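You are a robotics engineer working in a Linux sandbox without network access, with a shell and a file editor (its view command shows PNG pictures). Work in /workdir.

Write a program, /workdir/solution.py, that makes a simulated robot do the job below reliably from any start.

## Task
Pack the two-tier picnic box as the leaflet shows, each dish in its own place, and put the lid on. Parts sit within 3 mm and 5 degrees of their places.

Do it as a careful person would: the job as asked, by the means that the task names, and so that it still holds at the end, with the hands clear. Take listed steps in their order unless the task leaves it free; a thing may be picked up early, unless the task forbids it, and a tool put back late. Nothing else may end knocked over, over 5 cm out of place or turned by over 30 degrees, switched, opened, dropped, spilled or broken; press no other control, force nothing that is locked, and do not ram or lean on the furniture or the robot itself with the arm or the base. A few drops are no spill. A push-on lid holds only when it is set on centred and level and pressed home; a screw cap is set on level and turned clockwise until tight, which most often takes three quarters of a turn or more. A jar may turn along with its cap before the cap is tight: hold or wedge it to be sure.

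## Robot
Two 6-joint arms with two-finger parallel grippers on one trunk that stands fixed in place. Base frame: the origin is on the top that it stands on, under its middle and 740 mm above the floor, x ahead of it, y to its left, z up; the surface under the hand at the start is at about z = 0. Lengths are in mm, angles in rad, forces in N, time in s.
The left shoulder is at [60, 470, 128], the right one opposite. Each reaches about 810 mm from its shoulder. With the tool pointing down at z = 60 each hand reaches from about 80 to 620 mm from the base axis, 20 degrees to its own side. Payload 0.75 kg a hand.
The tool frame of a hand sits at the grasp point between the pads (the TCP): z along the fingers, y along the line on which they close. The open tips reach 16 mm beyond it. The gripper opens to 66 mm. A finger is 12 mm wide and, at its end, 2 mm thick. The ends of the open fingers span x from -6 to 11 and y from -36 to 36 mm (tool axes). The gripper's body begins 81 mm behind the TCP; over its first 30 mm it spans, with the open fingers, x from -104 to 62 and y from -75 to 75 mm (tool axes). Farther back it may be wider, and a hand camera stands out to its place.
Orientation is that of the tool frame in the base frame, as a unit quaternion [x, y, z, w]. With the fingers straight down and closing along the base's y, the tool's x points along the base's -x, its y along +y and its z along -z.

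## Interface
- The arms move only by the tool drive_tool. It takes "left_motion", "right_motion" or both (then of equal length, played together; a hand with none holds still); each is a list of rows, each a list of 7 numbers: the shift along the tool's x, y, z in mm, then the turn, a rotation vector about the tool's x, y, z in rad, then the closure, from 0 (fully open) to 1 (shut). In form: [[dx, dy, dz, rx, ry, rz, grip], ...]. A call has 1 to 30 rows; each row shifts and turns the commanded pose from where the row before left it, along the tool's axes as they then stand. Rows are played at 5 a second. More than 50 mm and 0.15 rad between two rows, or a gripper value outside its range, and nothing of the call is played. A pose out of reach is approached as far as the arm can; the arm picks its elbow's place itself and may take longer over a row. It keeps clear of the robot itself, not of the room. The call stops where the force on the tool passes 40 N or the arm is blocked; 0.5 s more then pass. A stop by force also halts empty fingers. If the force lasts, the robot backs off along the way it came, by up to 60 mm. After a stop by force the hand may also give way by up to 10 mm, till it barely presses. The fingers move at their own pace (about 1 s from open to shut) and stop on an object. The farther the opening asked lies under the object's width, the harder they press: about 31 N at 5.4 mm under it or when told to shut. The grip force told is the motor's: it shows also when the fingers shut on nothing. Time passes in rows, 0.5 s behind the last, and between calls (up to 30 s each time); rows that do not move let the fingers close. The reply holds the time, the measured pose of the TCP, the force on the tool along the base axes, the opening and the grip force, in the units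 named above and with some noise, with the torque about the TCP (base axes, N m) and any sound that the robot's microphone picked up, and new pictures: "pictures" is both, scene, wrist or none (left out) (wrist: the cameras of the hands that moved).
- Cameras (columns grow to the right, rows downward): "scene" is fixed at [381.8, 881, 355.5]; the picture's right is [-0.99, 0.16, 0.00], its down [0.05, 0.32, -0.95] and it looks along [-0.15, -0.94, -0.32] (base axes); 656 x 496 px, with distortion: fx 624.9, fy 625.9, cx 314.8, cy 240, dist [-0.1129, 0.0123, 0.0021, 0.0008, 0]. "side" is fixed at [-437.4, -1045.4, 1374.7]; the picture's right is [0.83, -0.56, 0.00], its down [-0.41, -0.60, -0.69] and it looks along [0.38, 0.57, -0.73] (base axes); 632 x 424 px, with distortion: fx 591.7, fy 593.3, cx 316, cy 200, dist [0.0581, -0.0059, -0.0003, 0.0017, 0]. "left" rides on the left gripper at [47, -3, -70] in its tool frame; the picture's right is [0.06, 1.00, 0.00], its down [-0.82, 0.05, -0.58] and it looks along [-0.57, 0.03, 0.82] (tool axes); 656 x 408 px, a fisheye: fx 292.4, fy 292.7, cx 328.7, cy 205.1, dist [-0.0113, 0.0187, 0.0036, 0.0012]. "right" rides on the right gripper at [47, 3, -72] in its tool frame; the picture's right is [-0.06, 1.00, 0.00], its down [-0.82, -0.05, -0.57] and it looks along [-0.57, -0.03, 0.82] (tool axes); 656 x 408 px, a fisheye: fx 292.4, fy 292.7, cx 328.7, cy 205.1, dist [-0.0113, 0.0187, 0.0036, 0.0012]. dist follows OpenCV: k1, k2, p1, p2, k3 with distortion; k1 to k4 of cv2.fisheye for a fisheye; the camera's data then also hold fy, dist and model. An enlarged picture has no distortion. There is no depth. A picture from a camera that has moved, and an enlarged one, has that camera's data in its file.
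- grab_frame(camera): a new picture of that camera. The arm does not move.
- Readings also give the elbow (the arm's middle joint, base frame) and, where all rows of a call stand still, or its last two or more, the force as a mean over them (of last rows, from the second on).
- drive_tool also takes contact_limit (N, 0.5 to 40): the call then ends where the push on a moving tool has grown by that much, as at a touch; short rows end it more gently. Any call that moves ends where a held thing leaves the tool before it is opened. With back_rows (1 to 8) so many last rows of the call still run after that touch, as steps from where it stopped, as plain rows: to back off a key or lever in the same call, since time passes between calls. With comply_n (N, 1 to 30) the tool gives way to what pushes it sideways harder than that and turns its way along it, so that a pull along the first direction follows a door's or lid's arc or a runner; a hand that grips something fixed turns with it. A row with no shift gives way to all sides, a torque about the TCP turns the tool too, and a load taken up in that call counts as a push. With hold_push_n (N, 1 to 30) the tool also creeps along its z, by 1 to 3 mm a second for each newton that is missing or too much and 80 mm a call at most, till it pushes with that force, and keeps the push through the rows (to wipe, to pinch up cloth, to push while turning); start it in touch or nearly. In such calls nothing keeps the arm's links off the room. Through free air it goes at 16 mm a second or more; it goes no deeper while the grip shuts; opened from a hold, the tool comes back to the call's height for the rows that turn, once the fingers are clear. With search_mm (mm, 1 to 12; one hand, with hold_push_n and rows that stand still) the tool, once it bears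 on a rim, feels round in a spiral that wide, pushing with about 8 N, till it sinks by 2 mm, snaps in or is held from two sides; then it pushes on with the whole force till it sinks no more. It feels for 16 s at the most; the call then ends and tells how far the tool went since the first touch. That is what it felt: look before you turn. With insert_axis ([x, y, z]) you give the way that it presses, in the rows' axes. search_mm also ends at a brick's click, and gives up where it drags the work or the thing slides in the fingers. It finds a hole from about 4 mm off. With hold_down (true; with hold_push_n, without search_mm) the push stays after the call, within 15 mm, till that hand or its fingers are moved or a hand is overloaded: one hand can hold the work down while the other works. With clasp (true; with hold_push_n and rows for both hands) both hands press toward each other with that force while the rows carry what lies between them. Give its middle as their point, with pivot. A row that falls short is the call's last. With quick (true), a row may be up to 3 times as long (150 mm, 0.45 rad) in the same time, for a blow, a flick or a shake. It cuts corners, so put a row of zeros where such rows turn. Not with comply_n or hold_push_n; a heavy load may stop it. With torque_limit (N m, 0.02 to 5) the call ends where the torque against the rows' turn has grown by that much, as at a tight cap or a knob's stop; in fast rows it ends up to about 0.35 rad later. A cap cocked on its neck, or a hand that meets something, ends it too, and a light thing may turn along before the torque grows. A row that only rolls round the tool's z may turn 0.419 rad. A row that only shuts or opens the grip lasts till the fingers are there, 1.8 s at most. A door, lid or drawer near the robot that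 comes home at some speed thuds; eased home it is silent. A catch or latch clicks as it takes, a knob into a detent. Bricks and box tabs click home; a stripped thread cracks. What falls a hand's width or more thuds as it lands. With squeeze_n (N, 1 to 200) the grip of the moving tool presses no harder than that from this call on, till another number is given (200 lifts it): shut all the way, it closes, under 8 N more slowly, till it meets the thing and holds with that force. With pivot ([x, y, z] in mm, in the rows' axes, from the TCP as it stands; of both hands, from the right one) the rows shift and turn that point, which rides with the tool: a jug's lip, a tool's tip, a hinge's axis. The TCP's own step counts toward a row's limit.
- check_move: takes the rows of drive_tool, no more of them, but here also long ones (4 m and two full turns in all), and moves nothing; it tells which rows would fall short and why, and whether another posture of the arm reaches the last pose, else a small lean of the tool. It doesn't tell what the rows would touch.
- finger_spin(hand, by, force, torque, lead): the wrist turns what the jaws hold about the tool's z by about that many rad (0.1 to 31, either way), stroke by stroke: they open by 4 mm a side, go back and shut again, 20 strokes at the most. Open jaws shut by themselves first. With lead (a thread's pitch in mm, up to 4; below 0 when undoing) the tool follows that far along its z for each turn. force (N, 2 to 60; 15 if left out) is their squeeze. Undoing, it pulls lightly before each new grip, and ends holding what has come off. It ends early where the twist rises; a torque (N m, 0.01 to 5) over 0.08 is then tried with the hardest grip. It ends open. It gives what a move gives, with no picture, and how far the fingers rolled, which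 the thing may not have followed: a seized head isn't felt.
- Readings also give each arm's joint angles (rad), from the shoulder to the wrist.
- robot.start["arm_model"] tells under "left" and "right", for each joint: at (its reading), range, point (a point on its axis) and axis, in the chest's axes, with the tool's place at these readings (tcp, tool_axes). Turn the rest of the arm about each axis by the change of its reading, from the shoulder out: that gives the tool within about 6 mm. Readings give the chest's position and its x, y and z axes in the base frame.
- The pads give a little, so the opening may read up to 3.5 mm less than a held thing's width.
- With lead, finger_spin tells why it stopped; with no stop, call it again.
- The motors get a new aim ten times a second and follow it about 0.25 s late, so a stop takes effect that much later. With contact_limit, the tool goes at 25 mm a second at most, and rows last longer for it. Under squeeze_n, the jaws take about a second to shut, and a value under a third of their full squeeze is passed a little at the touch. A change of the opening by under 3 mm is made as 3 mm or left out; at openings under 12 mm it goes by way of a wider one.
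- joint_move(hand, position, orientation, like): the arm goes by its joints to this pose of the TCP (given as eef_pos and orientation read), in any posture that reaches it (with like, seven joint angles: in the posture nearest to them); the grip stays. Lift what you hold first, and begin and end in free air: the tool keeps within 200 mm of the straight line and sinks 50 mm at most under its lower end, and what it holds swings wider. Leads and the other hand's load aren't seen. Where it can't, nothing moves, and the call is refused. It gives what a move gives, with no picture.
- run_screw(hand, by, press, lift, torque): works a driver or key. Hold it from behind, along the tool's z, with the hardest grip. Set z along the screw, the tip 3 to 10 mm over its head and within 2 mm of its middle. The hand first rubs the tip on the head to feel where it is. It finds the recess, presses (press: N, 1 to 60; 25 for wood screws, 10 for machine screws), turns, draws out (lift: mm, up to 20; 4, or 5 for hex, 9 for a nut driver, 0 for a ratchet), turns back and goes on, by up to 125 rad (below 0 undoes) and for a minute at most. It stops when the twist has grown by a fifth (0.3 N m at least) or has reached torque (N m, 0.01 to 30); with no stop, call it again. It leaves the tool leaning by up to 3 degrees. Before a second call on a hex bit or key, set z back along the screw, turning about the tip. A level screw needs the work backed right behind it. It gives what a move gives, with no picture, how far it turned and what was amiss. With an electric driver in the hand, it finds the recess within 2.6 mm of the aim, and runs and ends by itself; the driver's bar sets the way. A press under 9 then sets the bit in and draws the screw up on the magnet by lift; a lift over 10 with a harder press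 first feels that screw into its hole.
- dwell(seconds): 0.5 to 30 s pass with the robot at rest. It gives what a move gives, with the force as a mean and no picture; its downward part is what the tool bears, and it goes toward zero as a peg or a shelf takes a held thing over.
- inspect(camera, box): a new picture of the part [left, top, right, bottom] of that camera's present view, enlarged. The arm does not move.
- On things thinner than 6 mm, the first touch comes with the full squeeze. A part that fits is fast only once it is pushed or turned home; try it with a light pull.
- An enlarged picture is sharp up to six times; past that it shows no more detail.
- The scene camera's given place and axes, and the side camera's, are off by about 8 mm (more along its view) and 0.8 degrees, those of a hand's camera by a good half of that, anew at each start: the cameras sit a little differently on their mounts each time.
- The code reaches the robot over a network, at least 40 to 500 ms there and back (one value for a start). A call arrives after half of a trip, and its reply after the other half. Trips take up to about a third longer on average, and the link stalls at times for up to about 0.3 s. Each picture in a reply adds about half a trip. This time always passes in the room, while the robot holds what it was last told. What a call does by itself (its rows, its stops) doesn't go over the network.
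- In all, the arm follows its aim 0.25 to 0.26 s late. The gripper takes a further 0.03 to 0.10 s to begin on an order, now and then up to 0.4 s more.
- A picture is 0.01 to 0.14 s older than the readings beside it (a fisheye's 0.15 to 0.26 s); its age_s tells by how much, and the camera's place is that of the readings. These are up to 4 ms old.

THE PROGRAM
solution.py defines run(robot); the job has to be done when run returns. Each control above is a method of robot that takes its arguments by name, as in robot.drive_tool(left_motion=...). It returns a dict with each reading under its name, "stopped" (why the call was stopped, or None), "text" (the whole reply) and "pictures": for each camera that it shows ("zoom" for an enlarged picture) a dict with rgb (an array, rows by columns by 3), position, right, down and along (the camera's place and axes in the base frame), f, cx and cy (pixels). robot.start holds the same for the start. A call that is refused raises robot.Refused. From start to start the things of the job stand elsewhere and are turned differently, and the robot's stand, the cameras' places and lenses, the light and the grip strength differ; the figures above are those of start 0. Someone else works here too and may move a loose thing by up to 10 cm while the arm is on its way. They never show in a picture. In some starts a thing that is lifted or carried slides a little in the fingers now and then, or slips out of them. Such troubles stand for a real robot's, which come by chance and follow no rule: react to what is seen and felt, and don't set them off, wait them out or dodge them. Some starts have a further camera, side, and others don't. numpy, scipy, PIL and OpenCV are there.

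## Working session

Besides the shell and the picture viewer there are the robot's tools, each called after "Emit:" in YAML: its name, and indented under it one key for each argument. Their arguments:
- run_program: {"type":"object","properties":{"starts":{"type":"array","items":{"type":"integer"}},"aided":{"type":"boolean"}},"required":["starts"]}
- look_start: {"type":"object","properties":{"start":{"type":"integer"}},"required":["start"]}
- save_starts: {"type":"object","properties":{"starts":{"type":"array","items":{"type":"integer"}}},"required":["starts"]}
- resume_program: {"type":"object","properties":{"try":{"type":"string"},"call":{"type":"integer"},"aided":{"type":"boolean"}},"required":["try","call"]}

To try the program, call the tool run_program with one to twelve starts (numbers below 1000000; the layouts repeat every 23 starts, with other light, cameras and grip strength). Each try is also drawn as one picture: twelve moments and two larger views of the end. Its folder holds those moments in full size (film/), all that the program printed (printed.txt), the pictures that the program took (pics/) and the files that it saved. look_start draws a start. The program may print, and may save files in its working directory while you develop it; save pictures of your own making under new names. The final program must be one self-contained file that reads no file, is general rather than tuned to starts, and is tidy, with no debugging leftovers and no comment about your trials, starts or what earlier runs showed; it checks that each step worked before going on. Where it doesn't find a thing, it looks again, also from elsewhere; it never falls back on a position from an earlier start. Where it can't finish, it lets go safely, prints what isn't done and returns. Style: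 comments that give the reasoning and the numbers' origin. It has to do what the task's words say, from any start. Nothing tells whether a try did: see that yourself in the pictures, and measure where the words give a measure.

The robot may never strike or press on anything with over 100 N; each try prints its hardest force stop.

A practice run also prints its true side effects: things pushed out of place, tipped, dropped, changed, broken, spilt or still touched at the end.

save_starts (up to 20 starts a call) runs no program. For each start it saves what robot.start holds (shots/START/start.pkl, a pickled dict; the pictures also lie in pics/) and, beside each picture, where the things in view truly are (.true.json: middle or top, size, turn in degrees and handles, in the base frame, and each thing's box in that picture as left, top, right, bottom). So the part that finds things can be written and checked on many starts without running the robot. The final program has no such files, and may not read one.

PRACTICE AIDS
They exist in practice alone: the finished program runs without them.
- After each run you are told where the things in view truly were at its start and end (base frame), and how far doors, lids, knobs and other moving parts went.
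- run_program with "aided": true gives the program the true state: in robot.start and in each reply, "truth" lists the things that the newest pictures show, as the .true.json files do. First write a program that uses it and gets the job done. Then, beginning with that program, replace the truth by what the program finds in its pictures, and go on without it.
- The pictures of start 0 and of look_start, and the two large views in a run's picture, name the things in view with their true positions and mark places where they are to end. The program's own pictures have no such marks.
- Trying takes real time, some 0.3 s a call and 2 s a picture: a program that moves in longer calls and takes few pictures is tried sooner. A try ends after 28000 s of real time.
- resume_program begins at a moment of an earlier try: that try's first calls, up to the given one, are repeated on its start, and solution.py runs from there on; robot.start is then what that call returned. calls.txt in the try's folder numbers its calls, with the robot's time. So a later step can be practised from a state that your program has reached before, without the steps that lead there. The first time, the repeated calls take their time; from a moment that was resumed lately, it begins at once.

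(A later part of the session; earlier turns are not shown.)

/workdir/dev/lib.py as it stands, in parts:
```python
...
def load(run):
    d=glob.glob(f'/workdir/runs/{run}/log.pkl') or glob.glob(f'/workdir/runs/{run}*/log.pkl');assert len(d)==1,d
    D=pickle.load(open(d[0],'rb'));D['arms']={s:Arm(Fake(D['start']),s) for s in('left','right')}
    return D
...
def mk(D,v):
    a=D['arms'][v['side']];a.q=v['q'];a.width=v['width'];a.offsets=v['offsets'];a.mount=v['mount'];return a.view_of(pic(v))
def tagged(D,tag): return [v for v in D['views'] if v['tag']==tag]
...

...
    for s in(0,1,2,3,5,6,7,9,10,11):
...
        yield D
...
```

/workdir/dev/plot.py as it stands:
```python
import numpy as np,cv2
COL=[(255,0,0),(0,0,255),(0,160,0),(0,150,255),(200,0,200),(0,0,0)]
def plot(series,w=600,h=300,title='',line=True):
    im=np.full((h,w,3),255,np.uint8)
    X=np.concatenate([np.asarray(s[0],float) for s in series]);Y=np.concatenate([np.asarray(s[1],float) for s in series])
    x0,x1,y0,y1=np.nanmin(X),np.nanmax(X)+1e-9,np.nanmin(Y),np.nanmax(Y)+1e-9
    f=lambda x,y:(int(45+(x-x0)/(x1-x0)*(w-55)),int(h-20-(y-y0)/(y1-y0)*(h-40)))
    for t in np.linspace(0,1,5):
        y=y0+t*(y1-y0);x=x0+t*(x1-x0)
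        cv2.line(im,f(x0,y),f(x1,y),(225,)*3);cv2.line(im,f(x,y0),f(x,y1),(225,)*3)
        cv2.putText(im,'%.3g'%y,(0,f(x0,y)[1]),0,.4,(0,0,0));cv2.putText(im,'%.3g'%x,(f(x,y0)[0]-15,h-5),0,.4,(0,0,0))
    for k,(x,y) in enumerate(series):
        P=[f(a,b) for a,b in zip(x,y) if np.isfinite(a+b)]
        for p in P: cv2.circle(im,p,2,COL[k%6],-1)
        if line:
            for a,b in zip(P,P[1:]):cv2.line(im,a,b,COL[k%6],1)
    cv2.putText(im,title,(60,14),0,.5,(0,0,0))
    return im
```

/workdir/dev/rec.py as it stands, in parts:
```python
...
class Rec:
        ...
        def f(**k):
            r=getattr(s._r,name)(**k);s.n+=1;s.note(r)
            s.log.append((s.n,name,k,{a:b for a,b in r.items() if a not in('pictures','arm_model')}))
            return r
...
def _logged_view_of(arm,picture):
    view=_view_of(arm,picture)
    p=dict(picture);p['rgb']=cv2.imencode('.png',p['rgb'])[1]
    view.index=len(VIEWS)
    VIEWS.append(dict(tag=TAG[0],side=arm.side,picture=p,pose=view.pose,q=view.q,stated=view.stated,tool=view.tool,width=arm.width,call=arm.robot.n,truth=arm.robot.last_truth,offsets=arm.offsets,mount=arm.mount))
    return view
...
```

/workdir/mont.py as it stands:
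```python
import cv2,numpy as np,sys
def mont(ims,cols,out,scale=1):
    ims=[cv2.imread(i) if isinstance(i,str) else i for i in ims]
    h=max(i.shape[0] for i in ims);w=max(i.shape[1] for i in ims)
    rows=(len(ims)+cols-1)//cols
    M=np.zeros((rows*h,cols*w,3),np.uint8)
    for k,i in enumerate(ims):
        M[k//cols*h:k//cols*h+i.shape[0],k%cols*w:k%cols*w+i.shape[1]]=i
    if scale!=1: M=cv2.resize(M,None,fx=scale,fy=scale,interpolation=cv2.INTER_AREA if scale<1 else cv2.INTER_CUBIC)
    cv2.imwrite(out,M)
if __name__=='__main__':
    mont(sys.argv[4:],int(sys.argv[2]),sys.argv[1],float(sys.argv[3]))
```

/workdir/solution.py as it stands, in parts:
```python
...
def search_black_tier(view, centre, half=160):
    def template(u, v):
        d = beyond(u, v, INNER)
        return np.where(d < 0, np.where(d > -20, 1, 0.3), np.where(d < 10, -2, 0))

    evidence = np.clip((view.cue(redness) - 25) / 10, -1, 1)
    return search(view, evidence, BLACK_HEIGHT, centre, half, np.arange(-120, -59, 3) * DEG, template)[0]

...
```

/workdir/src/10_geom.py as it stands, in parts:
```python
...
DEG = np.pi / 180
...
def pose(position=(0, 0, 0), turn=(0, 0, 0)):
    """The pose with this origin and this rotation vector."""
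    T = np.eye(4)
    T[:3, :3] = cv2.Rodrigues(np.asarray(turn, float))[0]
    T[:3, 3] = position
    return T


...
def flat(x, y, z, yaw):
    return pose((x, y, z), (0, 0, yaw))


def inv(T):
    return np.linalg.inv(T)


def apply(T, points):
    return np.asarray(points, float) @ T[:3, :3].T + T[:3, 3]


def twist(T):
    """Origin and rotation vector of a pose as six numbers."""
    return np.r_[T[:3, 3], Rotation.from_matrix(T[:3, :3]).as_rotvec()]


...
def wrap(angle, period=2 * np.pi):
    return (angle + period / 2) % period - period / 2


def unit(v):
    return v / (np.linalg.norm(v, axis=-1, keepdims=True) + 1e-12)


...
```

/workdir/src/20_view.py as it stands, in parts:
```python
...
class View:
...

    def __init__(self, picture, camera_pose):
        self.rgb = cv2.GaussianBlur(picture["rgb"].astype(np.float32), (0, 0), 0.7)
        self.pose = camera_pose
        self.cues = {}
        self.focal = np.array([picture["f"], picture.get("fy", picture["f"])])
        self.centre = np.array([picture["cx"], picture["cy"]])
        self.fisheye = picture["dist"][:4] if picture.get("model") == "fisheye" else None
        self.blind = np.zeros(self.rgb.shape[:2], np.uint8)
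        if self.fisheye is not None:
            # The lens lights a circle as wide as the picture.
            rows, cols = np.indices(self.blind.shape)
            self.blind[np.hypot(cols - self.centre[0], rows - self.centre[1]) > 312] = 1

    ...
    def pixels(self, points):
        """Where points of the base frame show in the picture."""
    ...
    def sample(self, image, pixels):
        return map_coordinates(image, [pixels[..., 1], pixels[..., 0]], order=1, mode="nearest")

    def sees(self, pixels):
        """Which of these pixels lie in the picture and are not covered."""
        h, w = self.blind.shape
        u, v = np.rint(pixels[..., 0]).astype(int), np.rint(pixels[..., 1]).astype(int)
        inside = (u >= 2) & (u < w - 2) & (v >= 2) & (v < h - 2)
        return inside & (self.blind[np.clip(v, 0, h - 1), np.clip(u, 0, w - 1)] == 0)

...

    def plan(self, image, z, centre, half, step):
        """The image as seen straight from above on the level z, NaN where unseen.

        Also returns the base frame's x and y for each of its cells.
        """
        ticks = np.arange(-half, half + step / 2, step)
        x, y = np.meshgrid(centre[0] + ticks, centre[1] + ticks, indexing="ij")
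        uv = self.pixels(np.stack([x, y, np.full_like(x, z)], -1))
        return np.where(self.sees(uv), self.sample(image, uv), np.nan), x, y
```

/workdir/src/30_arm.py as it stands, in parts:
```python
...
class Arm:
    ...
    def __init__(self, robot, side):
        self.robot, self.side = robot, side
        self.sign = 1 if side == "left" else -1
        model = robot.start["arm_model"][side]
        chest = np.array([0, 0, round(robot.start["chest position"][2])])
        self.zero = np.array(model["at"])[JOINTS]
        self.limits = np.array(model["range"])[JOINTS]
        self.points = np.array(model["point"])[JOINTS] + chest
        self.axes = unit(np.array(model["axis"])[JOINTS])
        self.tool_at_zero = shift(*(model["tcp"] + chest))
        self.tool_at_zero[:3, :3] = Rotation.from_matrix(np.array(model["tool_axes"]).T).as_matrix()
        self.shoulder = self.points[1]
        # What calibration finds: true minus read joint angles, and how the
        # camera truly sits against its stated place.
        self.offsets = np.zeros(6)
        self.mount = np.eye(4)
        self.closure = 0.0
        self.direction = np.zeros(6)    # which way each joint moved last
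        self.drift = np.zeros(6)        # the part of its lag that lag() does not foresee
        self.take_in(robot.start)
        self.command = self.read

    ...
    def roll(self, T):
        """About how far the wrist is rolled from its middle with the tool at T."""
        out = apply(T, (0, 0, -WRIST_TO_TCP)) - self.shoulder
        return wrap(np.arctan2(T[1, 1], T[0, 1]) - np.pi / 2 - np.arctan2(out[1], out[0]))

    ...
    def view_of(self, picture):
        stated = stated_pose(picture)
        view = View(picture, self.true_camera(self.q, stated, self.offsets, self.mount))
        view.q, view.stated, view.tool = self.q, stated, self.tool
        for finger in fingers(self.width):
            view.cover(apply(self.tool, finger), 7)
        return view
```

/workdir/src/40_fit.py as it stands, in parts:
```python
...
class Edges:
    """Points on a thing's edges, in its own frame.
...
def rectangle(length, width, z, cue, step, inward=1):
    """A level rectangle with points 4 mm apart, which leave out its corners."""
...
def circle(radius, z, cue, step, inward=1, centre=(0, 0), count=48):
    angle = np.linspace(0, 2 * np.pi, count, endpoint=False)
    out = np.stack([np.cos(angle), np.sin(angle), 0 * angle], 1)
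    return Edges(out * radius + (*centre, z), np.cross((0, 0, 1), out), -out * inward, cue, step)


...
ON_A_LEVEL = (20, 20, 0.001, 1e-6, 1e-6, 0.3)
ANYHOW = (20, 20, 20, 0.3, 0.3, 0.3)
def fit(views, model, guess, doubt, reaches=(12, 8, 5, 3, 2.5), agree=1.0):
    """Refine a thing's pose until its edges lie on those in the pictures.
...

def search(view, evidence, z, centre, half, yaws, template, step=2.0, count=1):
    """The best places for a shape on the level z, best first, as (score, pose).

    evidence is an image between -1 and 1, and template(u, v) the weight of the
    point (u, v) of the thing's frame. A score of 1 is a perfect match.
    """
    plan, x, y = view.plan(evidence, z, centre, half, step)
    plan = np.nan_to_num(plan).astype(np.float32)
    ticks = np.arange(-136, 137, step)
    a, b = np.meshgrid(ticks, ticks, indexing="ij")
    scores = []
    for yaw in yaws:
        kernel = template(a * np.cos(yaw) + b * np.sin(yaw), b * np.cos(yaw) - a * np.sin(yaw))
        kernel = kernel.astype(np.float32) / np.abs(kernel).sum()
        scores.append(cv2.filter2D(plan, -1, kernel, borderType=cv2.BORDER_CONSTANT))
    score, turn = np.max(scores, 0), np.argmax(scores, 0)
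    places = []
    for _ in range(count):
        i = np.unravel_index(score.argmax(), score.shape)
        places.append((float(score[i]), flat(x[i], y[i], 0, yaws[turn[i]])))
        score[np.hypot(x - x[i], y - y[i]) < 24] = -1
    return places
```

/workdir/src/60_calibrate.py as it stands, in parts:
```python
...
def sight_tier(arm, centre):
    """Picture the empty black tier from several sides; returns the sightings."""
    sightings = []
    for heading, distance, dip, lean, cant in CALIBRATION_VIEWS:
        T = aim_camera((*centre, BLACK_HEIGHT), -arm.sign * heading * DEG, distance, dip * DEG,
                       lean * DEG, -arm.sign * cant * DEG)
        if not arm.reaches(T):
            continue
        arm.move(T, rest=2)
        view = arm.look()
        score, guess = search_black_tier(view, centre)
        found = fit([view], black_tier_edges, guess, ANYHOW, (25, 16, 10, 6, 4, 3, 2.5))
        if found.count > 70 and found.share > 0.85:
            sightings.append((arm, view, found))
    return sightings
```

View /workdir/v/a.png

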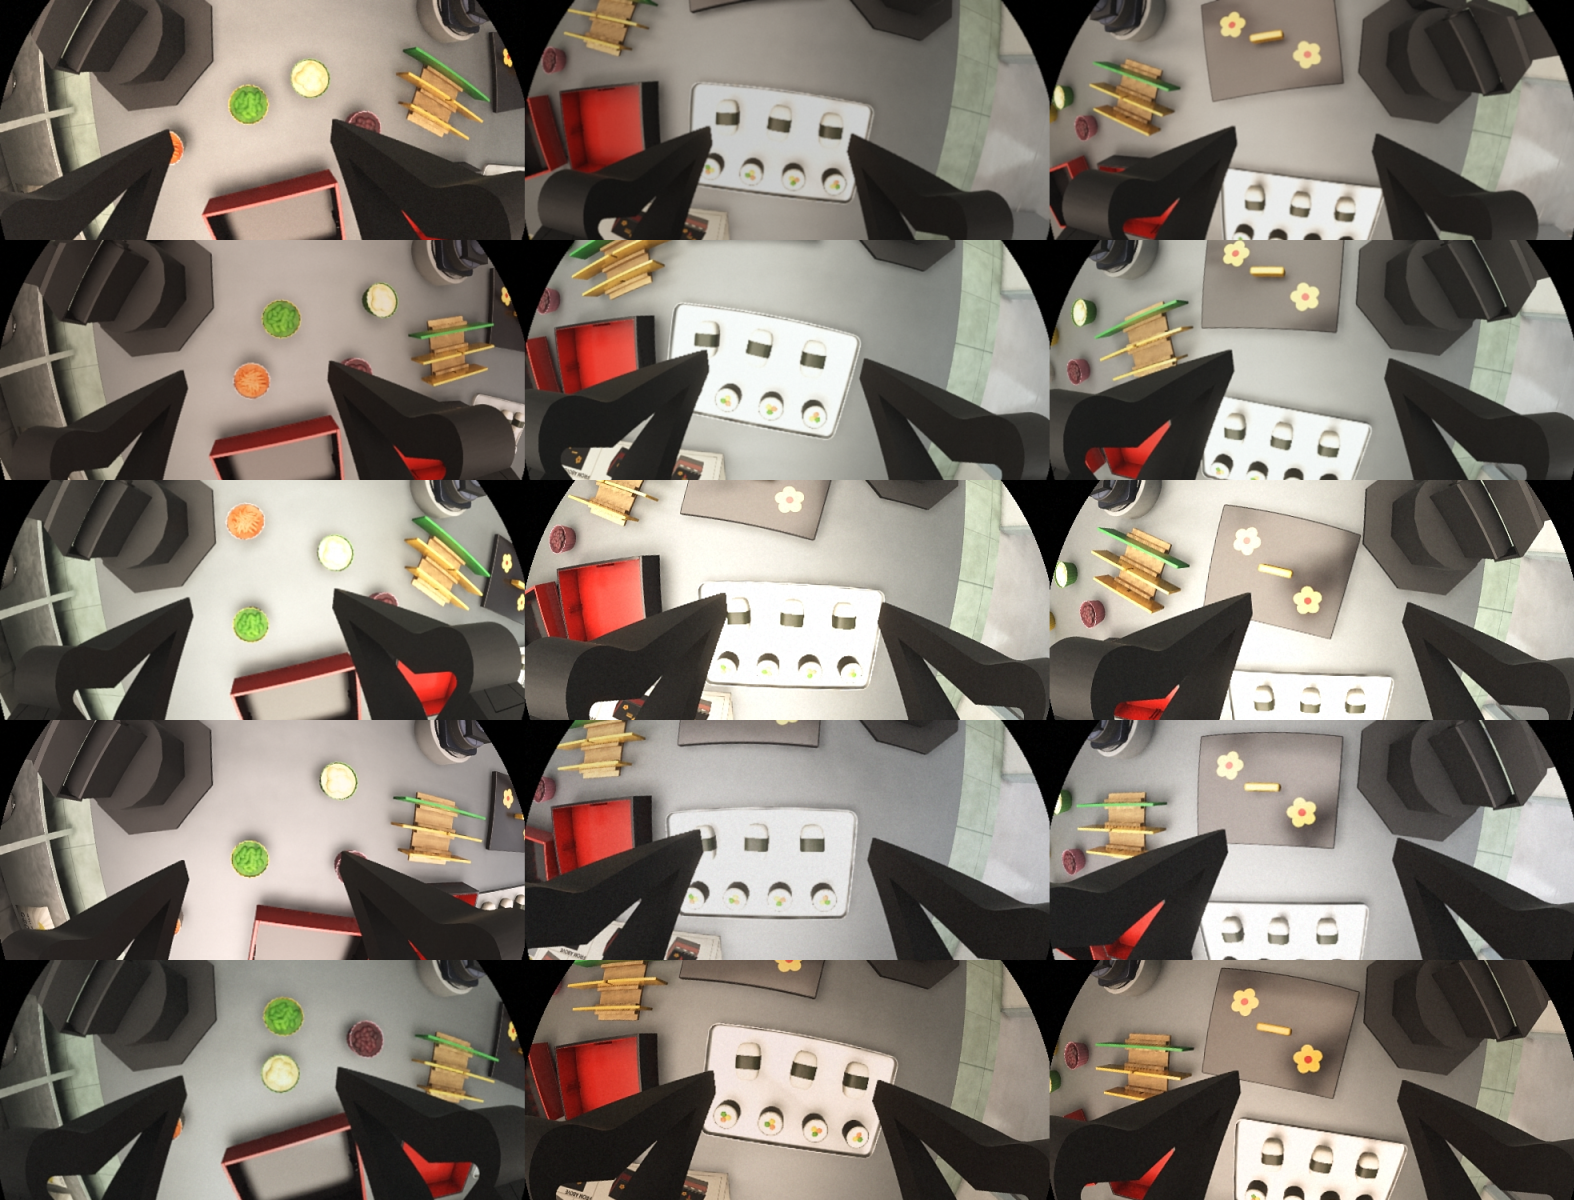

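View /workdir/v/b.png

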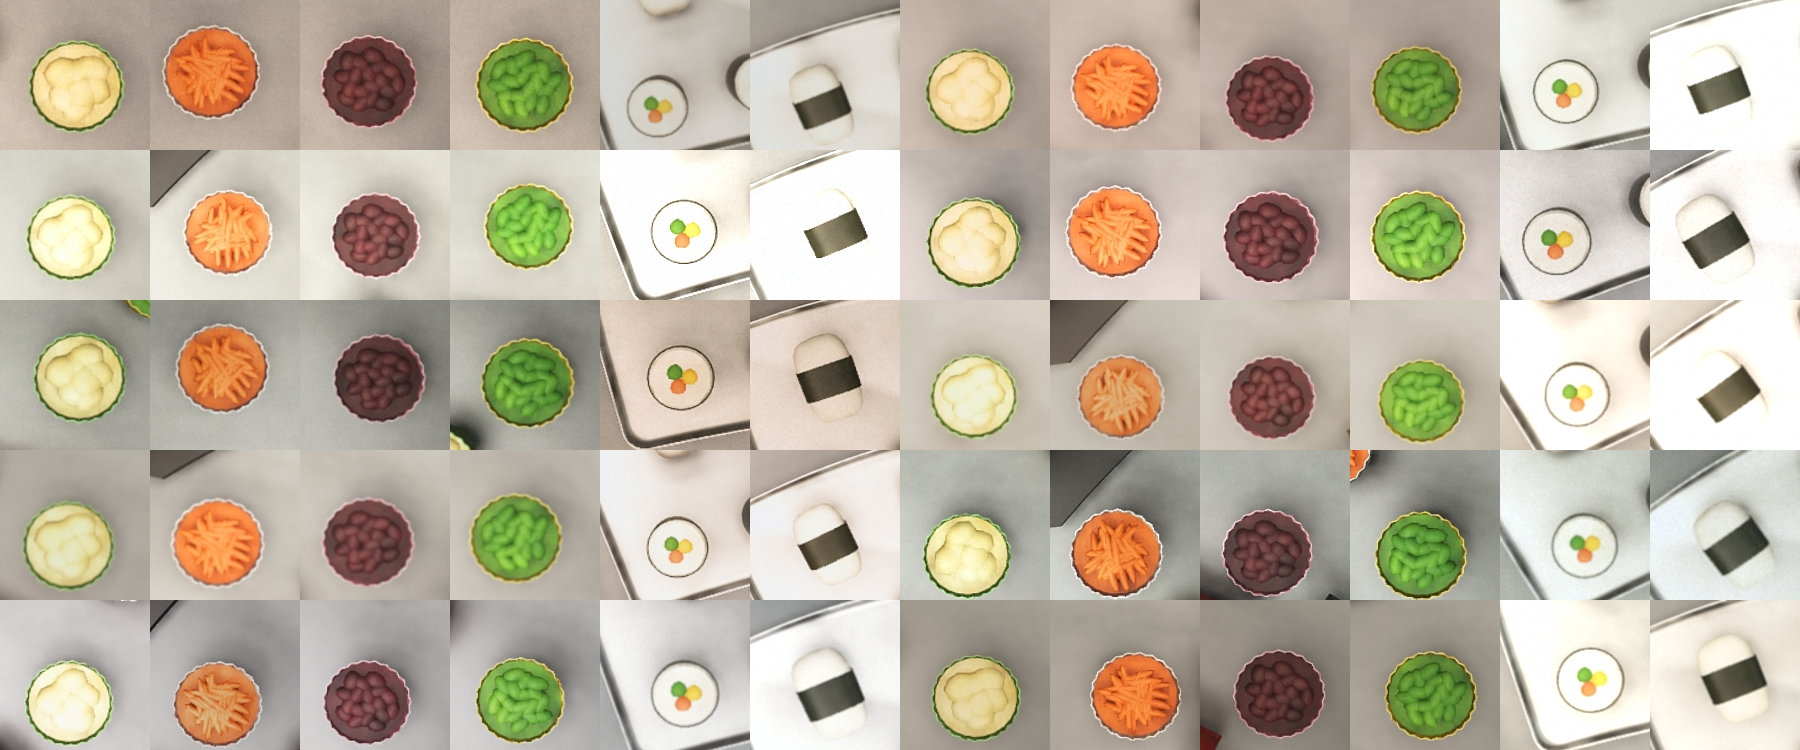

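```bash
cd /workdir && python3 - <<'E'
p='/workdir/dev/lib.py';s=open(p).read()
s=s.replace("d=glob.glob(f'/workdir/runs/{run}*/log.pkl');","d=glob.glob(f'/workdir/runs/{run}/log.pkl') or glob.glob(f'/workdir/runs/{run}*/log.pkl');")
if 'def dataset' not in s: s+='''
def dataset():
    for s in(0,1,2,3,5,6,7,9,10,11):
        D=load(f'014_start{s}');D['s']=s
        w=mk(D,tagged(D,'cal')[0]);T=fit([w],BLACK.edges,flat(340,0,0,-np.pi/2),ON_A_LEVEL,(25,16,10,6,4,3)).pose
        D['off']=T@inv(flat(340,0,0,-np.pi/2));D['tier']=T
        yield D
def true_poses(D,truth,name=None):
    for t in truth:
        if name is None or name in t['name']:
            yield t['name'],D['off']@flat(*t['centre'][:2],t['foot_top_z'][0],(t['yaw']+(90 if 'barrel' in t['name'] else 0))*DEG)
'''
open(p,'w').write(s)
E
cat > dev/t10.py <<'E'
exec(open('dev/lib.py').read())
class BLACK: edges=staticmethod(black_tier_edges)
st={}
def hsv(c): 
    h=cv2.cvtColor(np.float32(c).reshape(-1,1,3)/255,cv2.COLOR_RGB2HSV)[:,0];h[:,0]=(h[:,0]+60)%360-60;return h*(1,100,255)
for D in dataset():
    v=tagged(D,'red tier')[0];n,G=next(true_poses(D,v['truth'],'red tier'));w=mk(D,v);f=fit([w],red_tier_edges,G,ON_A_LEVEL)
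    gains={}
    for v in tagged(D,'survey'):
        w=mk(D,v);c=w.rgb[w.blind==0];c=c[(c.max(1)<245)&(c.min(1)>60)&(c.min(1)>.7*c.max(1))];g=np.median(c.mean(1,keepdims=True)/c,0);gains.setdefault(v['side'],[]).append(g)
    print(D['s'],f.pose[:2,3]-G[:2,3],[np.round(g,2).tolist() for g in gains['right'][:2]+gains['left']])
    for v in D['views']:
        if v['tag']=='cal':continue
        w=mk(D,v);g=gains[v['side']][0]
        for n,G in true_poses(D,v['truth']):
            d=G[:3,3]-w.pose[:3,3]
            if np.hypot(*d[:2])>-d[2]*.7:continue
            if 'cup' in n: sets={n:circle(13,30,0,0).points}
            elif 'divider' in n: sets={n:np.array([(u,0,38) for u in range(-60,61,8)])}
            elif 'barrel' in n: sets={'nori':circle(5,31,0,0).points,'rice':np.array([(17,0,30),(-17,0,30)])}
            elif 'roll' in n: sets={'dots':circle(4.5,28,0,0).points}
            elif 'lid' in n: sets={'petal':circle(13,14,0,0,centre=(50,-30)).points,'petal2':circle(13,14,0,0,centre=(50,30)).points}
            else: sets={'redrim':rectangle(191,151,58,0,0).points}
            for k,P in sets.items():
                uv=w.pixels(apply(G,P));ok=w.sees(uv)
                if ok.mean()>.8: st.setdefault(k,[]).append(np.median(hsv(np.stack([w.sample(w.rgb[...,i],uv[ok]) for i in range(3)],1)*g),0))
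for k,a in st.items(): print(k,len(a),*[np.percentile(np.array(a)[:,i],[0,5,50,95,100]).round() for i in range(3)])
E
python3 dev/t10.py
```

```text
0 [ 0.59 -2.36] [[0.9200000166893005, 1.0, 1.100000023841858], [0.9200000166893005, 1.0, 1.090000033378601], [0.949999988079071, 0.9900000095367432, 1.059999942779541], [0.949999988079071, 0.9900000095367432, 1.0700000524520874]]
1 [ 5.6 -1.1] [[0.9200000166893005, 1.0099999904632568, 1.090000033378601], [0.9200000166893005, 1.0099999904632568, 1.0800000429153442], [0.9800000190734863, 0.9800000190734863, 1.0399999618530273], [0.9800000190734863, 0.9800000190734863, 1.0399999618530273]]
2 [ 3.94 -0.59] [[0.9800000190734863, 0.9900000095367432, 1.0499999523162842], [0.9700000286102295, 0.9900000095367432, 1.0499999523162842], [0.9700000286102295, 0.9900000095367432, 1.059999942779541], [0.9599999785423279, 0.9900000095367432, 1.0700000524520874]]
3 [  4.81 -11.72] [[0.949999988079071, 1.0099999904632568, 1.0499999523162842], [0.949999988079071, 1.0099999904632568, 1.0399999618530273], [0.9900000095367432, 1.0, 1.0199999809265137], [0.9800000190734863, 1.0, 1.0199999809265137]]
5 [12.01  9.12] [[0.9800000190734863, 0.9800000190734863, 1.0399999618530273], [0.9800000190734863, 0.9800000190734863, 1.0399999618530273], [0.9200000166893005, 1.0, 1.1100000143051147], [0.9100000262260437, 1.0, 1.1200000047683716]]
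6 [8.12 2.53] [[0.949999988079071, 0.9900000095367432, 1.0700000524520874], [0.949999988079071, 0.9900000095367432, 1.0700000524520874], [0.9399999976158142, 0.9900000095367432, 1.0800000429153442], [0.9399999976158142, 0.9900000095367432, 1.090000033378601]]
7 [-21.43   2.42] [[0.9599999785423279, 0.9900000095367432, 1.059999942779541], [0.9599999785423279, 0.9900000095367432, 1.0499999523162842], [0.9399999976158142, 1.0, 1.0700000524520874], [0.9399999976158142, 1.0, 1.0700000524520874]]
9 [ 0.89 -5.79] [[0.9900000095367432, 0.9800000190734863, 1.0299999713897705], [0.9900000095367432, 0.9800000190734863, 1.0199999809265137], [1.0099999904632568, 0.9800000190734863, 1.0199999809265137], [1.0, 0.9800000190734863, 1.0199999809265137]]
10 [-4.78 -6.43] [[0.9900000095367432, 1.0, 1.0099999904632568], [0.9900000095367432, 1.0099999904632568, 1.0099999904632568], [1.0, 1.0, 1.0], [1.0, 1.0, 1.0]]
11 [-7.71  7.45] [[0.949999988079071, 0.9900000095367432, 1.0700000524520874], [0.949999988079071, 0.9900000095367432, 1.0700000524520874], [0.9599999785423279, 0.9800000190734863, 1.059999942779541], [0.9599999785423279, 0.9800000190734863, 1.0700000524520874]]
black bean cup 34 [-9. -5. -3.  5. 76.] [ 1.  1. 37. 40. 42.] [ 73.  81. 121. 168. 184.]
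green bean cup 34 [ 41.  44.  92. 214. 226.] [ 0.  1. 55. 60. 61.] [133. 139. 170. 208. 219.]
carrot salad cup 22 [-19. -15.  25. 226. 248.] [ 1.  1. 44. 71. 73.] [159. 162. 210. 243. 248.]
potato salad cup 38 [ 19.  35.  63. 154. 249.] [ 0.  1. 11. 26. 29.] [123. 154. 212. 251. 253.]
long gold divider 28 [31. 32. 37. 46. 47.] [ 2. 19. 44. 61. 62.] [114. 122. 173. 233. 240.]
green divider 30 [ 34.  34.  92. 111. 205.] [ 1. 19. 36. 44. 46.] [108. 122. 163. 213. 225.]
redrim 8 [ 3.  3.  4.  9. 10.] [ 6.  6. 13. 35. 35.] [ 32.  57. 152. 169. 171.]
short gold divider 21 [-26.  31.  37. 121. 210.] [ 1.  1. 49. 67. 70.] [129. 139. 172. 242. 242.]
nori 99 [ 16.  30. 205. 240. 264.] [ 0.  1.  7. 16. 20.] [ 67. 103. 236. 267. 268.]
rice 97 [ -1.  25. 139. 219. 256.] [ 0.  0. 11. 15. 16.] [134. 141. 185. 272. 275.]
dots 123 [ -7.  30. 203. 239. 283.] [ 1.  1.  5. 13. 21.] [ 51. 117. 235. 268. 270.]
petal 20 [ 12.  12.  22. 140. 155.] [ 5.  6. 12. 30. 42.] [125. 125. 157. 248. 252.]
petal2 19 [13. 13. 18. 20. 21.] [ 6.  6.  8. 10. 10.] [112. 130. 150. 193. 209.]
```

```bash
cd /workdir && python3 - <<'E'
p='/workdir/dev/lib.py';s=open(p).read()
s=s.replace("D['s']=s\n","D['s']=s\n        for v in tagged(D,'cal'): l=[u for u in D['views'] if u['side']==v['side']][-1];v['offsets']=l['offsets'];v['mount']=l['mount']\n")
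open(p,'w').write(s)
E
sed -i "s/\[np.round(g,2).tolist() for g in gains\['right'\]\[:2\]+gains\['left'\]\]/f.count,twist(inv(G)@f.pose)[5].round(3)/" dev/t10.py; python3 dev/t10.py
```

```text
0 [-0.6  -0.22] 135 -0.002
1 [-0.68  0.37] 82 0.005
2 [-3.62  0.35] 75 -0.001
3 [0.57 0.56] 77 -0.002
5 [-0.48  0.37] 76 0.002
6 [-1.36  0.02] 75 -0.009
7 [-0.91  0.84] 71 -0.003
9 [-1.65  0.86] 130 -0.002
10 [0.95 0.66] 98 0.012
11 [0.08 1.38] 127 -0.007
black bean cup 30 [-4. -4. -3. -0.  0.] [37. 38. 40. 41. 42.] [ 76.  84. 109. 136. 146.]
carrot salad cup 24 [22. 23. 26. 30. 34.] [48. 51. 64. 76. 77.] [211. 212. 230. 246. 248.]
green bean cup 34 [92. 93. 96. 98. 98.] [58. 59. 62. 63. 64.] [142. 148. 179. 215. 235.]
potato salad cup 40 [ 49.  52.  65. 171. 227.] [ 3.  5. 13. 26. 28.] [214. 216. 231. 254. 261.]
long gold divider 28 [45. 45. 51. 60. 75.] [13. 14. 42. 59. 62.] [195. 198. 225. 248. 251.]
green divider 30 [105. 107. 115. 119. 119.] [28. 31. 37. 45. 46.] [154. 165. 195. 231. 239.]
redrim 2 [3. 3. 4. 4. 4.] [19. 20. 30. 39. 40.] [222. 222. 222. 223. 223.]
short gold divider 21 [46. 46. 50. 65. 78.] [13. 14. 28. 52. 58.] [196. 198. 228. 247. 250.]
nori 102 [43. 44. 50. 66. 74.] [ 8. 11. 16. 21. 23.] [ 61.  70. 110. 173. 190.]
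rice 96 [-42.  97. 219. 249. 281.] [ 0.  0.  5. 13. 13.] [208. 222. 251. 275. 276.]
dots 121 [ 43.  47.  53.  84. 167.] [ 6. 14. 49. 61. 63.] [183. 206. 232. 249. 252.]
petal 20 [ 45.  45.  55. 196. 211.] [ 3.  5. 23. 37. 44.] [200. 218. 246. 254. 265.]
petal2 19 [11. 12. 18. 21. 22.] [ 6.  6.  8.  9. 10.] [112. 132. 148. 190. 209.]
```

```bash
cd /workdir && python3 - <<'E'
p='/workdir/src/40_fit.py';s=open(p).read()
s=s[:s.index('def search(')]+'''def search(view, kind, z, centre, half, yaws=None, count=1, step=2.0):
    """The likeliest places of a thing that stands on the level z, best first, as (score, pose).

    kind.pattern(mean) scores all places at once, from 0 to 1. mean(cue, region)
    gives it the cue's mean over a region(u, v) of the thing's top.
    """
    uv, x, y = view.plan(z + kind.top, centre, half + kind.radius, step)
    seen = view.sees(uv).astype(np.float32)
    ticks = step * np.arange(-(kind.radius // step) - 8, kind.radius // step + 9)
    a, b = np.meshgrid(ticks, ticks, indexing="ij")
    plans = {}

    def mean(cue, region, yaw):
        if cue not in plans:
            plans[cue] = view.sample(view.cue(cue).astype(np.float32), uv) * seen
        kernel = region(a * np.cos(yaw) + b * np.sin(yaw), b * np.cos(yaw) - a * np.sin(yaw))
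        total, share = (cv2.filter2D(image, -1, np.float32(kernel / kernel.sum()), borderType=cv2.BORDER_CONSTANT)
                        for image in (plans[cue], seen))
        return np.where(share > 0.5, total / np.maximum(share, 0.5), np.nan)

    yaws = kind.yaws if yaws is None else yaws
    scores = np.nan_to_num([kind.pattern(lambda cue, region: mean(cue, region, yaw)) for yaw in yaws])
    score, turn = np.max(scores, 0), np.argmax(scores, 0)
    score[np.maximum(np.abs(x - centre[0]), np.abs(y - centre[1])) > half] = 0
    places = []
    while len(places) < count and score.max() > kind.least_score:
        i = np.unravel_index(score.argmax(), score.shape)
        places.append((float(score[i]), flat(x[i], y[i], z, yaws[turn[i]])))
        score[np.hypot(x - x[i], y - y[i]) < 24] = 0
    return places


def ring(inner, outer, centre=(0, 0)):
    def region(u, v):
        r = np.hypot(u - centre[0], v - centre[1])
        return (r >= inner) & (r < outer)
    return region


def patch(u0, u1, v0, v1):
    return lambda u, v: (u >= u0) & (u <= u1) & (v >= v0) & (v <= v1)


def frame(size, inner, outer):
    """The strip that runs round a rectangle, from inner to outer mm outside it."""
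    def region(u, v):
        out = np.maximum(np.abs(u) - size[0] / 2, np.abs(v) - size[1] / 2)
        return (out >= inner) & (out < outer)
    return region
'''
open(p,'w').write(s)
p='/workdir/src/20_view.py';s=open(p).read()
s=s[:s.index('    def plan(')]+'''    def plan(self, z, centre, half, step):
        """A square grid on the level z: the pixels at which it shows, and its x and y."""
        ticks = np.arange(-half, half + step / 2, step)
        x, y = np.meshgrid(centre[0] + ticks, centre[1] + ticks, indexing="ij")
        return self.pixels(np.stack([x, y, np.full_like(x, z)], -1)), x, y

    def grey_gains(self):
        """Gains that take out the colour cast, judged by what is nearly grey, as the table is."""
        colours = self.rgb[self.blind == 0]
        low, high = colours.min(1), colours.max(1)
        greys = colours[(low > 50) & (low > 0.7 * high) & (high < 0.96 * colours.max())]
        return np.median(greys.mean(1, keepdims=True) / greys, 0)
'''
s=s.replace('''    def __init__(self, picture, camera_pose):
        self.rgb = cv2.GaussianBlur(picture["rgb"].astype(np.float32), (0, 0), 0.7)
''','''    def __init__(self, picture, camera_pose, gains):
        # What was blown out to white has to stay white under the gains.
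        balanced = np.minimum(picture["rgb"] * gains, 255 * gains.min())
        self.rgb = cv2.GaussianBlur(balanced.astype(np.float32), (0, 0), 0.7)
''')
open(p,'w').write(s)
p='/workdir/src/30_arm.py';s=open(p).read()
s=s.replace("self.offsets, self.mount))\n        view.q","self.offsets, self.mount), self.gains)\n        view.q").replace("        self.closure = 0.0\n","        self.gains = np.ones(3)\n        self.closure = 0.0\n")
open(p,'w').write(s)
p='/workdir/src/60_calibrate.py';s=open(p).read()
s=s.replace('''        score, guess = search_black_tier(view, centre)
        found = fit([view], black_tier_edges, guess, ANYHOW, (25, 16, 10, 6, 4, 3, 2.5))
        if found.count > 70 and found.share > 0.85:
            sightings.append((arm, view, found))
''','''        for _, guess in search(view, BLACK, 0, centre, 60, np.arange(-120, -59, 4) * DEG):
            found = fit([view], BLACK.edges, guess, ANYHOW, (25, 16, 10, 6, 4, 3, 2.5))
            if found.count > 70 and found.share > 0.85:
                sightings.append((arm, view, found))
''').replace('BLACK_HEIGHT','BLACK.top')
open(p,'w').write(s)
p='/workdir/dev/lib.py';s=open(p).read()
s=s.replace("a.mount=v['mount'];return","a.mount=v['mount'];a.gains=v.get('gains',a.gains);return")
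s=s.replace("        w=mk(D,tagged(D,'cal')[0]);T=fit","        for v in tagged(D,'survey')[1::3]: D['arms'][v['side']].gains=mk(D,v).grey_gains()\n        w=mk(D,tagged(D,'cal')[0]);T=fit")
open(p,'w').write(s)
p='/workdir/dev/rec.py';s=open(p).read()
s=s.replace("mount=arm.mount)","mount=arm.mount,gains=arm.gains)")
open(p,'w').write(s)
E
cat > src/50_things.py <<'E'

# ---------------------------------------------------------------------------
# Colour cues
# ---------------------------------------------------------------------------

def ramp(value, low, high):
    return np.clip((value - low) / (high - low), 0, 1)


def hue(r, g, b):
    """In degrees: red is 0, yellow 60 and green 120."""
    return np.degrees(np.arctan2(np.sqrt(3) * (g - b), 2 * r - g - b))


def saturation(r, g, b):
    return 1 - np.minimum(np.minimum(r, g), b) / (np.maximum(np.maximum(r, g), b) + 8) - 8 / (np.maximum(np.maximum(r, g), b) + 8)


def shade(least_hue, most_hue, least_saturation):
    """A cue that is 1 on these hues and falls to 0 within 8 degrees, or as the colour pales."""
    def cue(r, g, b):
        h = hue(r, g, b)
        return (ramp(h, least_hue - 8, least_hue) * ramp(h, most_hue + 8, most_hue)
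                * ramp(saturation(r, g, b), least_saturation / 2, least_saturation))
    return cue


def redness(r, g, b):
    return r - (g + b) / 2


def greenness(r, g, b):
    return g - (r + b) / 2


def yellowness(r, g, b):
    return (r + g) / 2 - b


def brightness(r, g, b):
    return (r + g) / 2


def darkness(r, g, b):
    return -g


is_red, is_orange, is_gold = shade(-8, 8, 0.2), shade(19, 34, 0.35), shade(40, 62, 0.12)
is_bean_green, is_green = shade(85, 105, 0.45), shade(85, 135, 0.18)


def is_maroon(r, g, b):
    return shade(-15, 5, 0.28)(r, g, b) * ramp(saturation(r, g, b), 0.72, 0.6) * ramp(r, 200, 165)


def is_pale(r, g, b):
    return ramp(r, 140, 180) * ramp(np.abs(r - g), 35, 20)


# ---------------------------------------------------------------------------
# The things. Each has its origin in the middle of its underside and its length
# along x. Sizes were measured in enlarged pictures.
# ---------------------------------------------------------------------------

INNER = (186.0, 146.0)
OUTER = (196.0, 156.0)


class Kind:
    """What the program knows of a kind of thing."""
    yaws = [0.0]        # turns under which it is sought
    least_score = 0.3   # of its pattern
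    least_share = 0.6   # of its edges that have to be found


class Tier(Kind):
    radius = 126
    yaws = np.arange(-180, 0, 4) * DEG

    def __init__(self, name, top, red_inside):
        self.name, self.top, self.red_inside = name, top, red_inside

    def pattern(self, mean):
        if self.red_inside:
            return mean(is_red, frame(INNER, -8, -1)) - mean(is_red, frame(INNER, 1, 5))
        return mean(is_red, frame(INNER, 0, 5)) - mean(is_red, frame(INNER, -9, -2))

    def edges(self, eye):
        # The rim's outer edge is lost in reflections; the inner one always parts red from black.
        return [rectangle(*INNER, self.top, redness, 12, 1 if self.red_inside else -1)]


class Cup(Kind):
    top, radius = 34, 26

    def __init__(self, name, filling, cue, edge_radius, edge_height):
        self.name, self.filling, self.cue = name, filling, cue
        self.edge_radius, self.edge_height = edge_radius, edge_height

    def pattern(self, mean):
        if self.filling is is_pale:     # as pale as the table may be, so the green cup has to tell
            return mean(is_pale, ring(0, 20)) * np.sqrt(mean(is_green, ring(23, 27)))
        return mean(self.filling, ring(0, 22)) * (1 - mean(self.filling, ring(27, 34))) ** 2

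    def edges(self, eye):
        return [circle(self.edge_radius, self.edge_height, self.cue, 10)]


class Roll(Kind):
    name, top, radius = "sushi roll", 28, 18
    least_score = 0.1

    def pattern(self, mean):
        rice = mean(brightness, ring(11, 15))
        filling = mean(yellowness, ring(0, 8)) - np.abs(mean(yellowness, ring(11, 15)))
        return (ramp(filling, 0, 50) * ramp(rice, 110, 160) * ramp(mean(is_green, ring(0, 9)), 0, 0.08)
                * ramp(1 - mean(brightness, ring(16.5, 19)) / rice, 0, 0.3))

    def edges(self, eye):
        return [circle(16.6, self.top, brightness, 10)]


def outline_of(profile, eye):
    """The two corners of a convex profile at which it turns away from the eye, in the profile's plane."""
    sight, to_middle = profile - eye, profile.mean(0) - eye
    angle = np.arctan2(to_middle[0] * sight[:, 1] - to_middle[1] * sight[:, 0], sight @ to_middle)
    return profile[[angle.argmin(), angle.argmax()]]


def line(start, end, upward, cue, step, spacing=3):
    count = int(np.linalg.norm(np.subtract(end, start)) / spacing) + 1
    return Edges(np.linspace(start, end, count), unit(np.subtract(end, start)), upward, cue, step)


class Barrel(Kind):
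    name, top, radius = "rice barrel", 31, 26
    yaws = np.arange(-90, 90, 7.5) * DEG
    least_score, least_share = 0.15, 0.5
    band = 10.0     # half the width of the strip of nori

    def __init__(self):
        # The cross-section is a square with well-rounded corners.
        angle = np.linspace(0, 2 * np.pi, 240, endpoint=False)
        out = np.stack([np.cos(angle), np.sin(angle)], 1)
        self.profile = (out / np.sum(np.abs(out) ** 3, 1, keepdims=True) ** (1 / 3)) * (16, 15.5) + (0, 15.5)

    def pattern(self, mean):
        nori = np.max([mean(brightness, patch(-8, 8, v - 4, v + 4)) for v in (-9, 0, 9)], 0)
        rice = np.min([mean(brightness, patch(u - 4, u + 4, v - 4, v + 4)) for u in (-17, 17) for v in (-6, 6)], 0)
        coloured = mean(saturation, patch(-21, 21, -10, 10))
        return ramp(1 - nori / rice, 0, 0.8) * ramp(coloured, 0.3, 0.2) * ramp(rice, 110, 160)

    def edges(self, eye):
        profile = self.profile[::6]
        tangent = unit(np.roll(profile, -1, 0) - np.roll(profile, 1, 0))
        facing = np.sum(unit(eye[1:] - profile) * tangent[:, ::-1] * (1, -1), 1) > 0.35
        edges = [Edges(np.insert(profile[facing], 0, side * self.band, 1), np.insert(tangent[facing], 0, 0, 1),
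                       (side, 0, 0), brightness, 12) for side in (-1, 1)]
        # The nori's outline shows on the white tray, that of the rice on the black floor.
        for y, z in outline_of(self.profile, eye[1:]):
            out = np.array([0, y, z - 15.5])
            edges.append(line((-8, y, z), (8, y, z), out, brightness, 12, 2))
            edges += [line((side * 11.5, y, z), (side * 15.5, y, z), -out, brightness, 25, 2) for side in (-1, 1)]
        return edges


class Divider(Kind):
    top, thickness = 38, 4
    yaws = np.arange(-180, 0, 2) * DEG
    least_share = 0.45

    def __init__(self, name, length, colour, cue):
        self.name, self.length, self.colour, self.cue = name, length, colour, cue
        self.radius = length / 2

    def pattern(self, mean):
        end = self.length / 2
        along = [mean(self.colour, patch(u0, u1, -1.5, 1.5)) for u0, u1 in ((-end + 2, -end + 16), (-end, end), (end - 16, end - 2))]
        past = [mean(self.colour, patch(u - 5, u + 5, -2, 2)) for u in (-end - 7, end + 7)]
        beside = [mean(self.colour, patch(-end, end, v - 1.5, v + 1.5)) for v in (-5, 5)]
        return np.prod(along, 0) * (1 - np.min(past, 0)) * (1 - 0.5 * np.max(past, 0)) * (1 - 0.8 * np.min(beside, 0))

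    def edges(self, eye):
        """The outline of the slab: the edges between a face that shows and one that does not."""
        half, middle = np.array([self.length, self.thickness, self.top]) / 2, np.array([0, 0, self.top / 2])
        edges = []
        for axis, a, b in ((0, 1, 2), (1, 2, 0), (2, 0, 1)):
            for side_a in (-1, 1):
                for side_b in (-1, 1):
                    if (side_a * (eye - middle)[a] > half[a]) != (side_b * (eye - middle)[b] > half[b]):
                        out = side_a * np.eye(3)[a] + side_b * np.eye(3)[b]
                        run = np.eye(3)[axis] * (half[axis] - 1)
                        edges.append(line(middle + out * half - run, middle + out * half + run, -out,
                                          self.cue, 8, (4, 1, 2)[axis]))
        return edges


class Lid(Kind):
    name, top, radius = "lid", 14, 126
    yaws = np.arange(-180, 0, 3) * DEG
    least_score = 0.1
    flowers = [(-50, 30), (50, -30)]

    def pattern(self, mean):
        score = 1
        for centre in self.flowers:
            petals = mean(brightness, ring(8, 17, centre))
            score = (score * np.sqrt(ramp(1 - mean(brightness, ring(24, 30, centre)) / petals, 0, 0.6))
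                     * np.sqrt(ramp(mean(redness, ring(0, 5, centre)) - mean(redness, ring(8, 17, centre)), 0, 60)))
        return score * ramp(mean(saturation, frame(OUTER, -16, -6)), 0.3, 0.2)

    def edges(self, eye):
        return [circle(5.5, self.top, darkness, 10, centre=centre, count=24) for centre in self.flowers]


BLACK, RED = Tier("black tier", 52, True), Tier("red tier", 58, False)
LONG_GOLD = Divider("long gold divider", 185, is_gold, yellowness)
SHORT_GOLD = Divider("short gold divider", 145, is_gold, yellowness)
GREEN = Divider("green divider", 185, is_green, greenness)
POTATO = Cup("potato salad cup", is_pale, lambda r, g, b: r, 23.5, 29)
CARROT = Cup("carrot salad cup", is_orange, lambda r, g, b: r - b, 24.5, 33)
BLACK_BEAN = Cup("black bean cup", is_maroon, darkness, 25, 33)
GREEN_BEAN = Cup("green bean cup", is_bean_green, lambda r, g, b: g - r, 23.5, 29)
ROLL, BARREL, LID = Roll(), Barrel(), Lid()
E
cat > dev/t11.py <<'E'
exec(open('dev/lib.py').read())
import time
K={k.name:k for k in(RED,LONG_GOLD,SHORT_GOLD,GREEN,POTATO,CARROT,BLACK_BEAN,GREEN_BEAN,ROLL,BARREL)};K['black lid']=LID
only=sys.argv[1:] 
st={}
for D in dataset():
    allt=list(true_poses(D,D['start']['truth']))
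    for v in D['views']:
        if v['tag']=='cal':continue
        w=mk(D,v)
        for name,k in K.items():
            if only and not any(o in name for o in only):continue
            if v['tag']!='survey' and v['tag']!=name and not('divider' in name and 'divider' in v['tag']):continue
            if (v['side']=='left')!=(k in(ROLL,BARREL,LID)):continue
            G=[g for n,g in true_poses(D,v['truth']+D['start']['truth']) if n==name]
            if not G:continue
            t=time.time();c=w.pose[:2,3]+(30,0) if v['tag']=='survey' else min(G,key=lambda g:np.linalg.norm(g[:2,3]-w.pose[:2,3]))[:2,3]+(7,-5)
            res=search(w,k,G[0][2,3],c,200 if v['tag']=='survey' else 50,count=6 if k in(ROLL,BARREL) else 2);t=time.time()-t
            S=st.setdefault((name,v['tag']=='survey'),dict(hit=[],false=[],err=[],t=[],found=set(),share=[]));S['t'].append(t)
            for sc,T in res:
                g=min(G,key=lambda g:np.linalg.norm(g[:2,3]-T[:2,3]));f=fit([w],k.edges,T,ON_A_LEVEL,(8,5,3,2.5))
                if np.linalg.norm(g[:2,3]-T[:2,3])<12:
                    e=twist(inv(g)@f.pose);S['hit'].append(sc);S['share'].append(f.share);S['found'].add((D['s'],*g[:2,3].round()))
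                    S['err'].append([*e[:2],0 if len(k.yaws)==1 else wrap(e[5],np.pi)/DEG])
                else:S['false'].append((round(sc,2),round(f.share,2),D['s'],T[:2,3].round().tolist()))
for k,S in sorted(st.items()):
    e=np.array(S['err']).reshape(-1,3)
    print(k,'n',len(S['found']),'t%.1f'%max(S['t']),*([] if not len(e) else['score',np.percentile(S['hit'],[0,20,50]),'share',np.percentile(S['share'],[0,20,50]),'err',e.mean(0),e.std(0)]),'false',len(S['false']),sorted(S['false'])[::-1][:2])
E
time python3 dev/t11.py
```

```text
Still running in the background as job /tmp/bash_jobs.1000/76831494850b (pid 2706)./workdir/src/50_things.py:102: RuntimeWarning: invalid value encountered in sqrt
  return mean(is_pale, ring(0, 20)) * np.sqrt(mean(is_green, ring(23, 27)))
```

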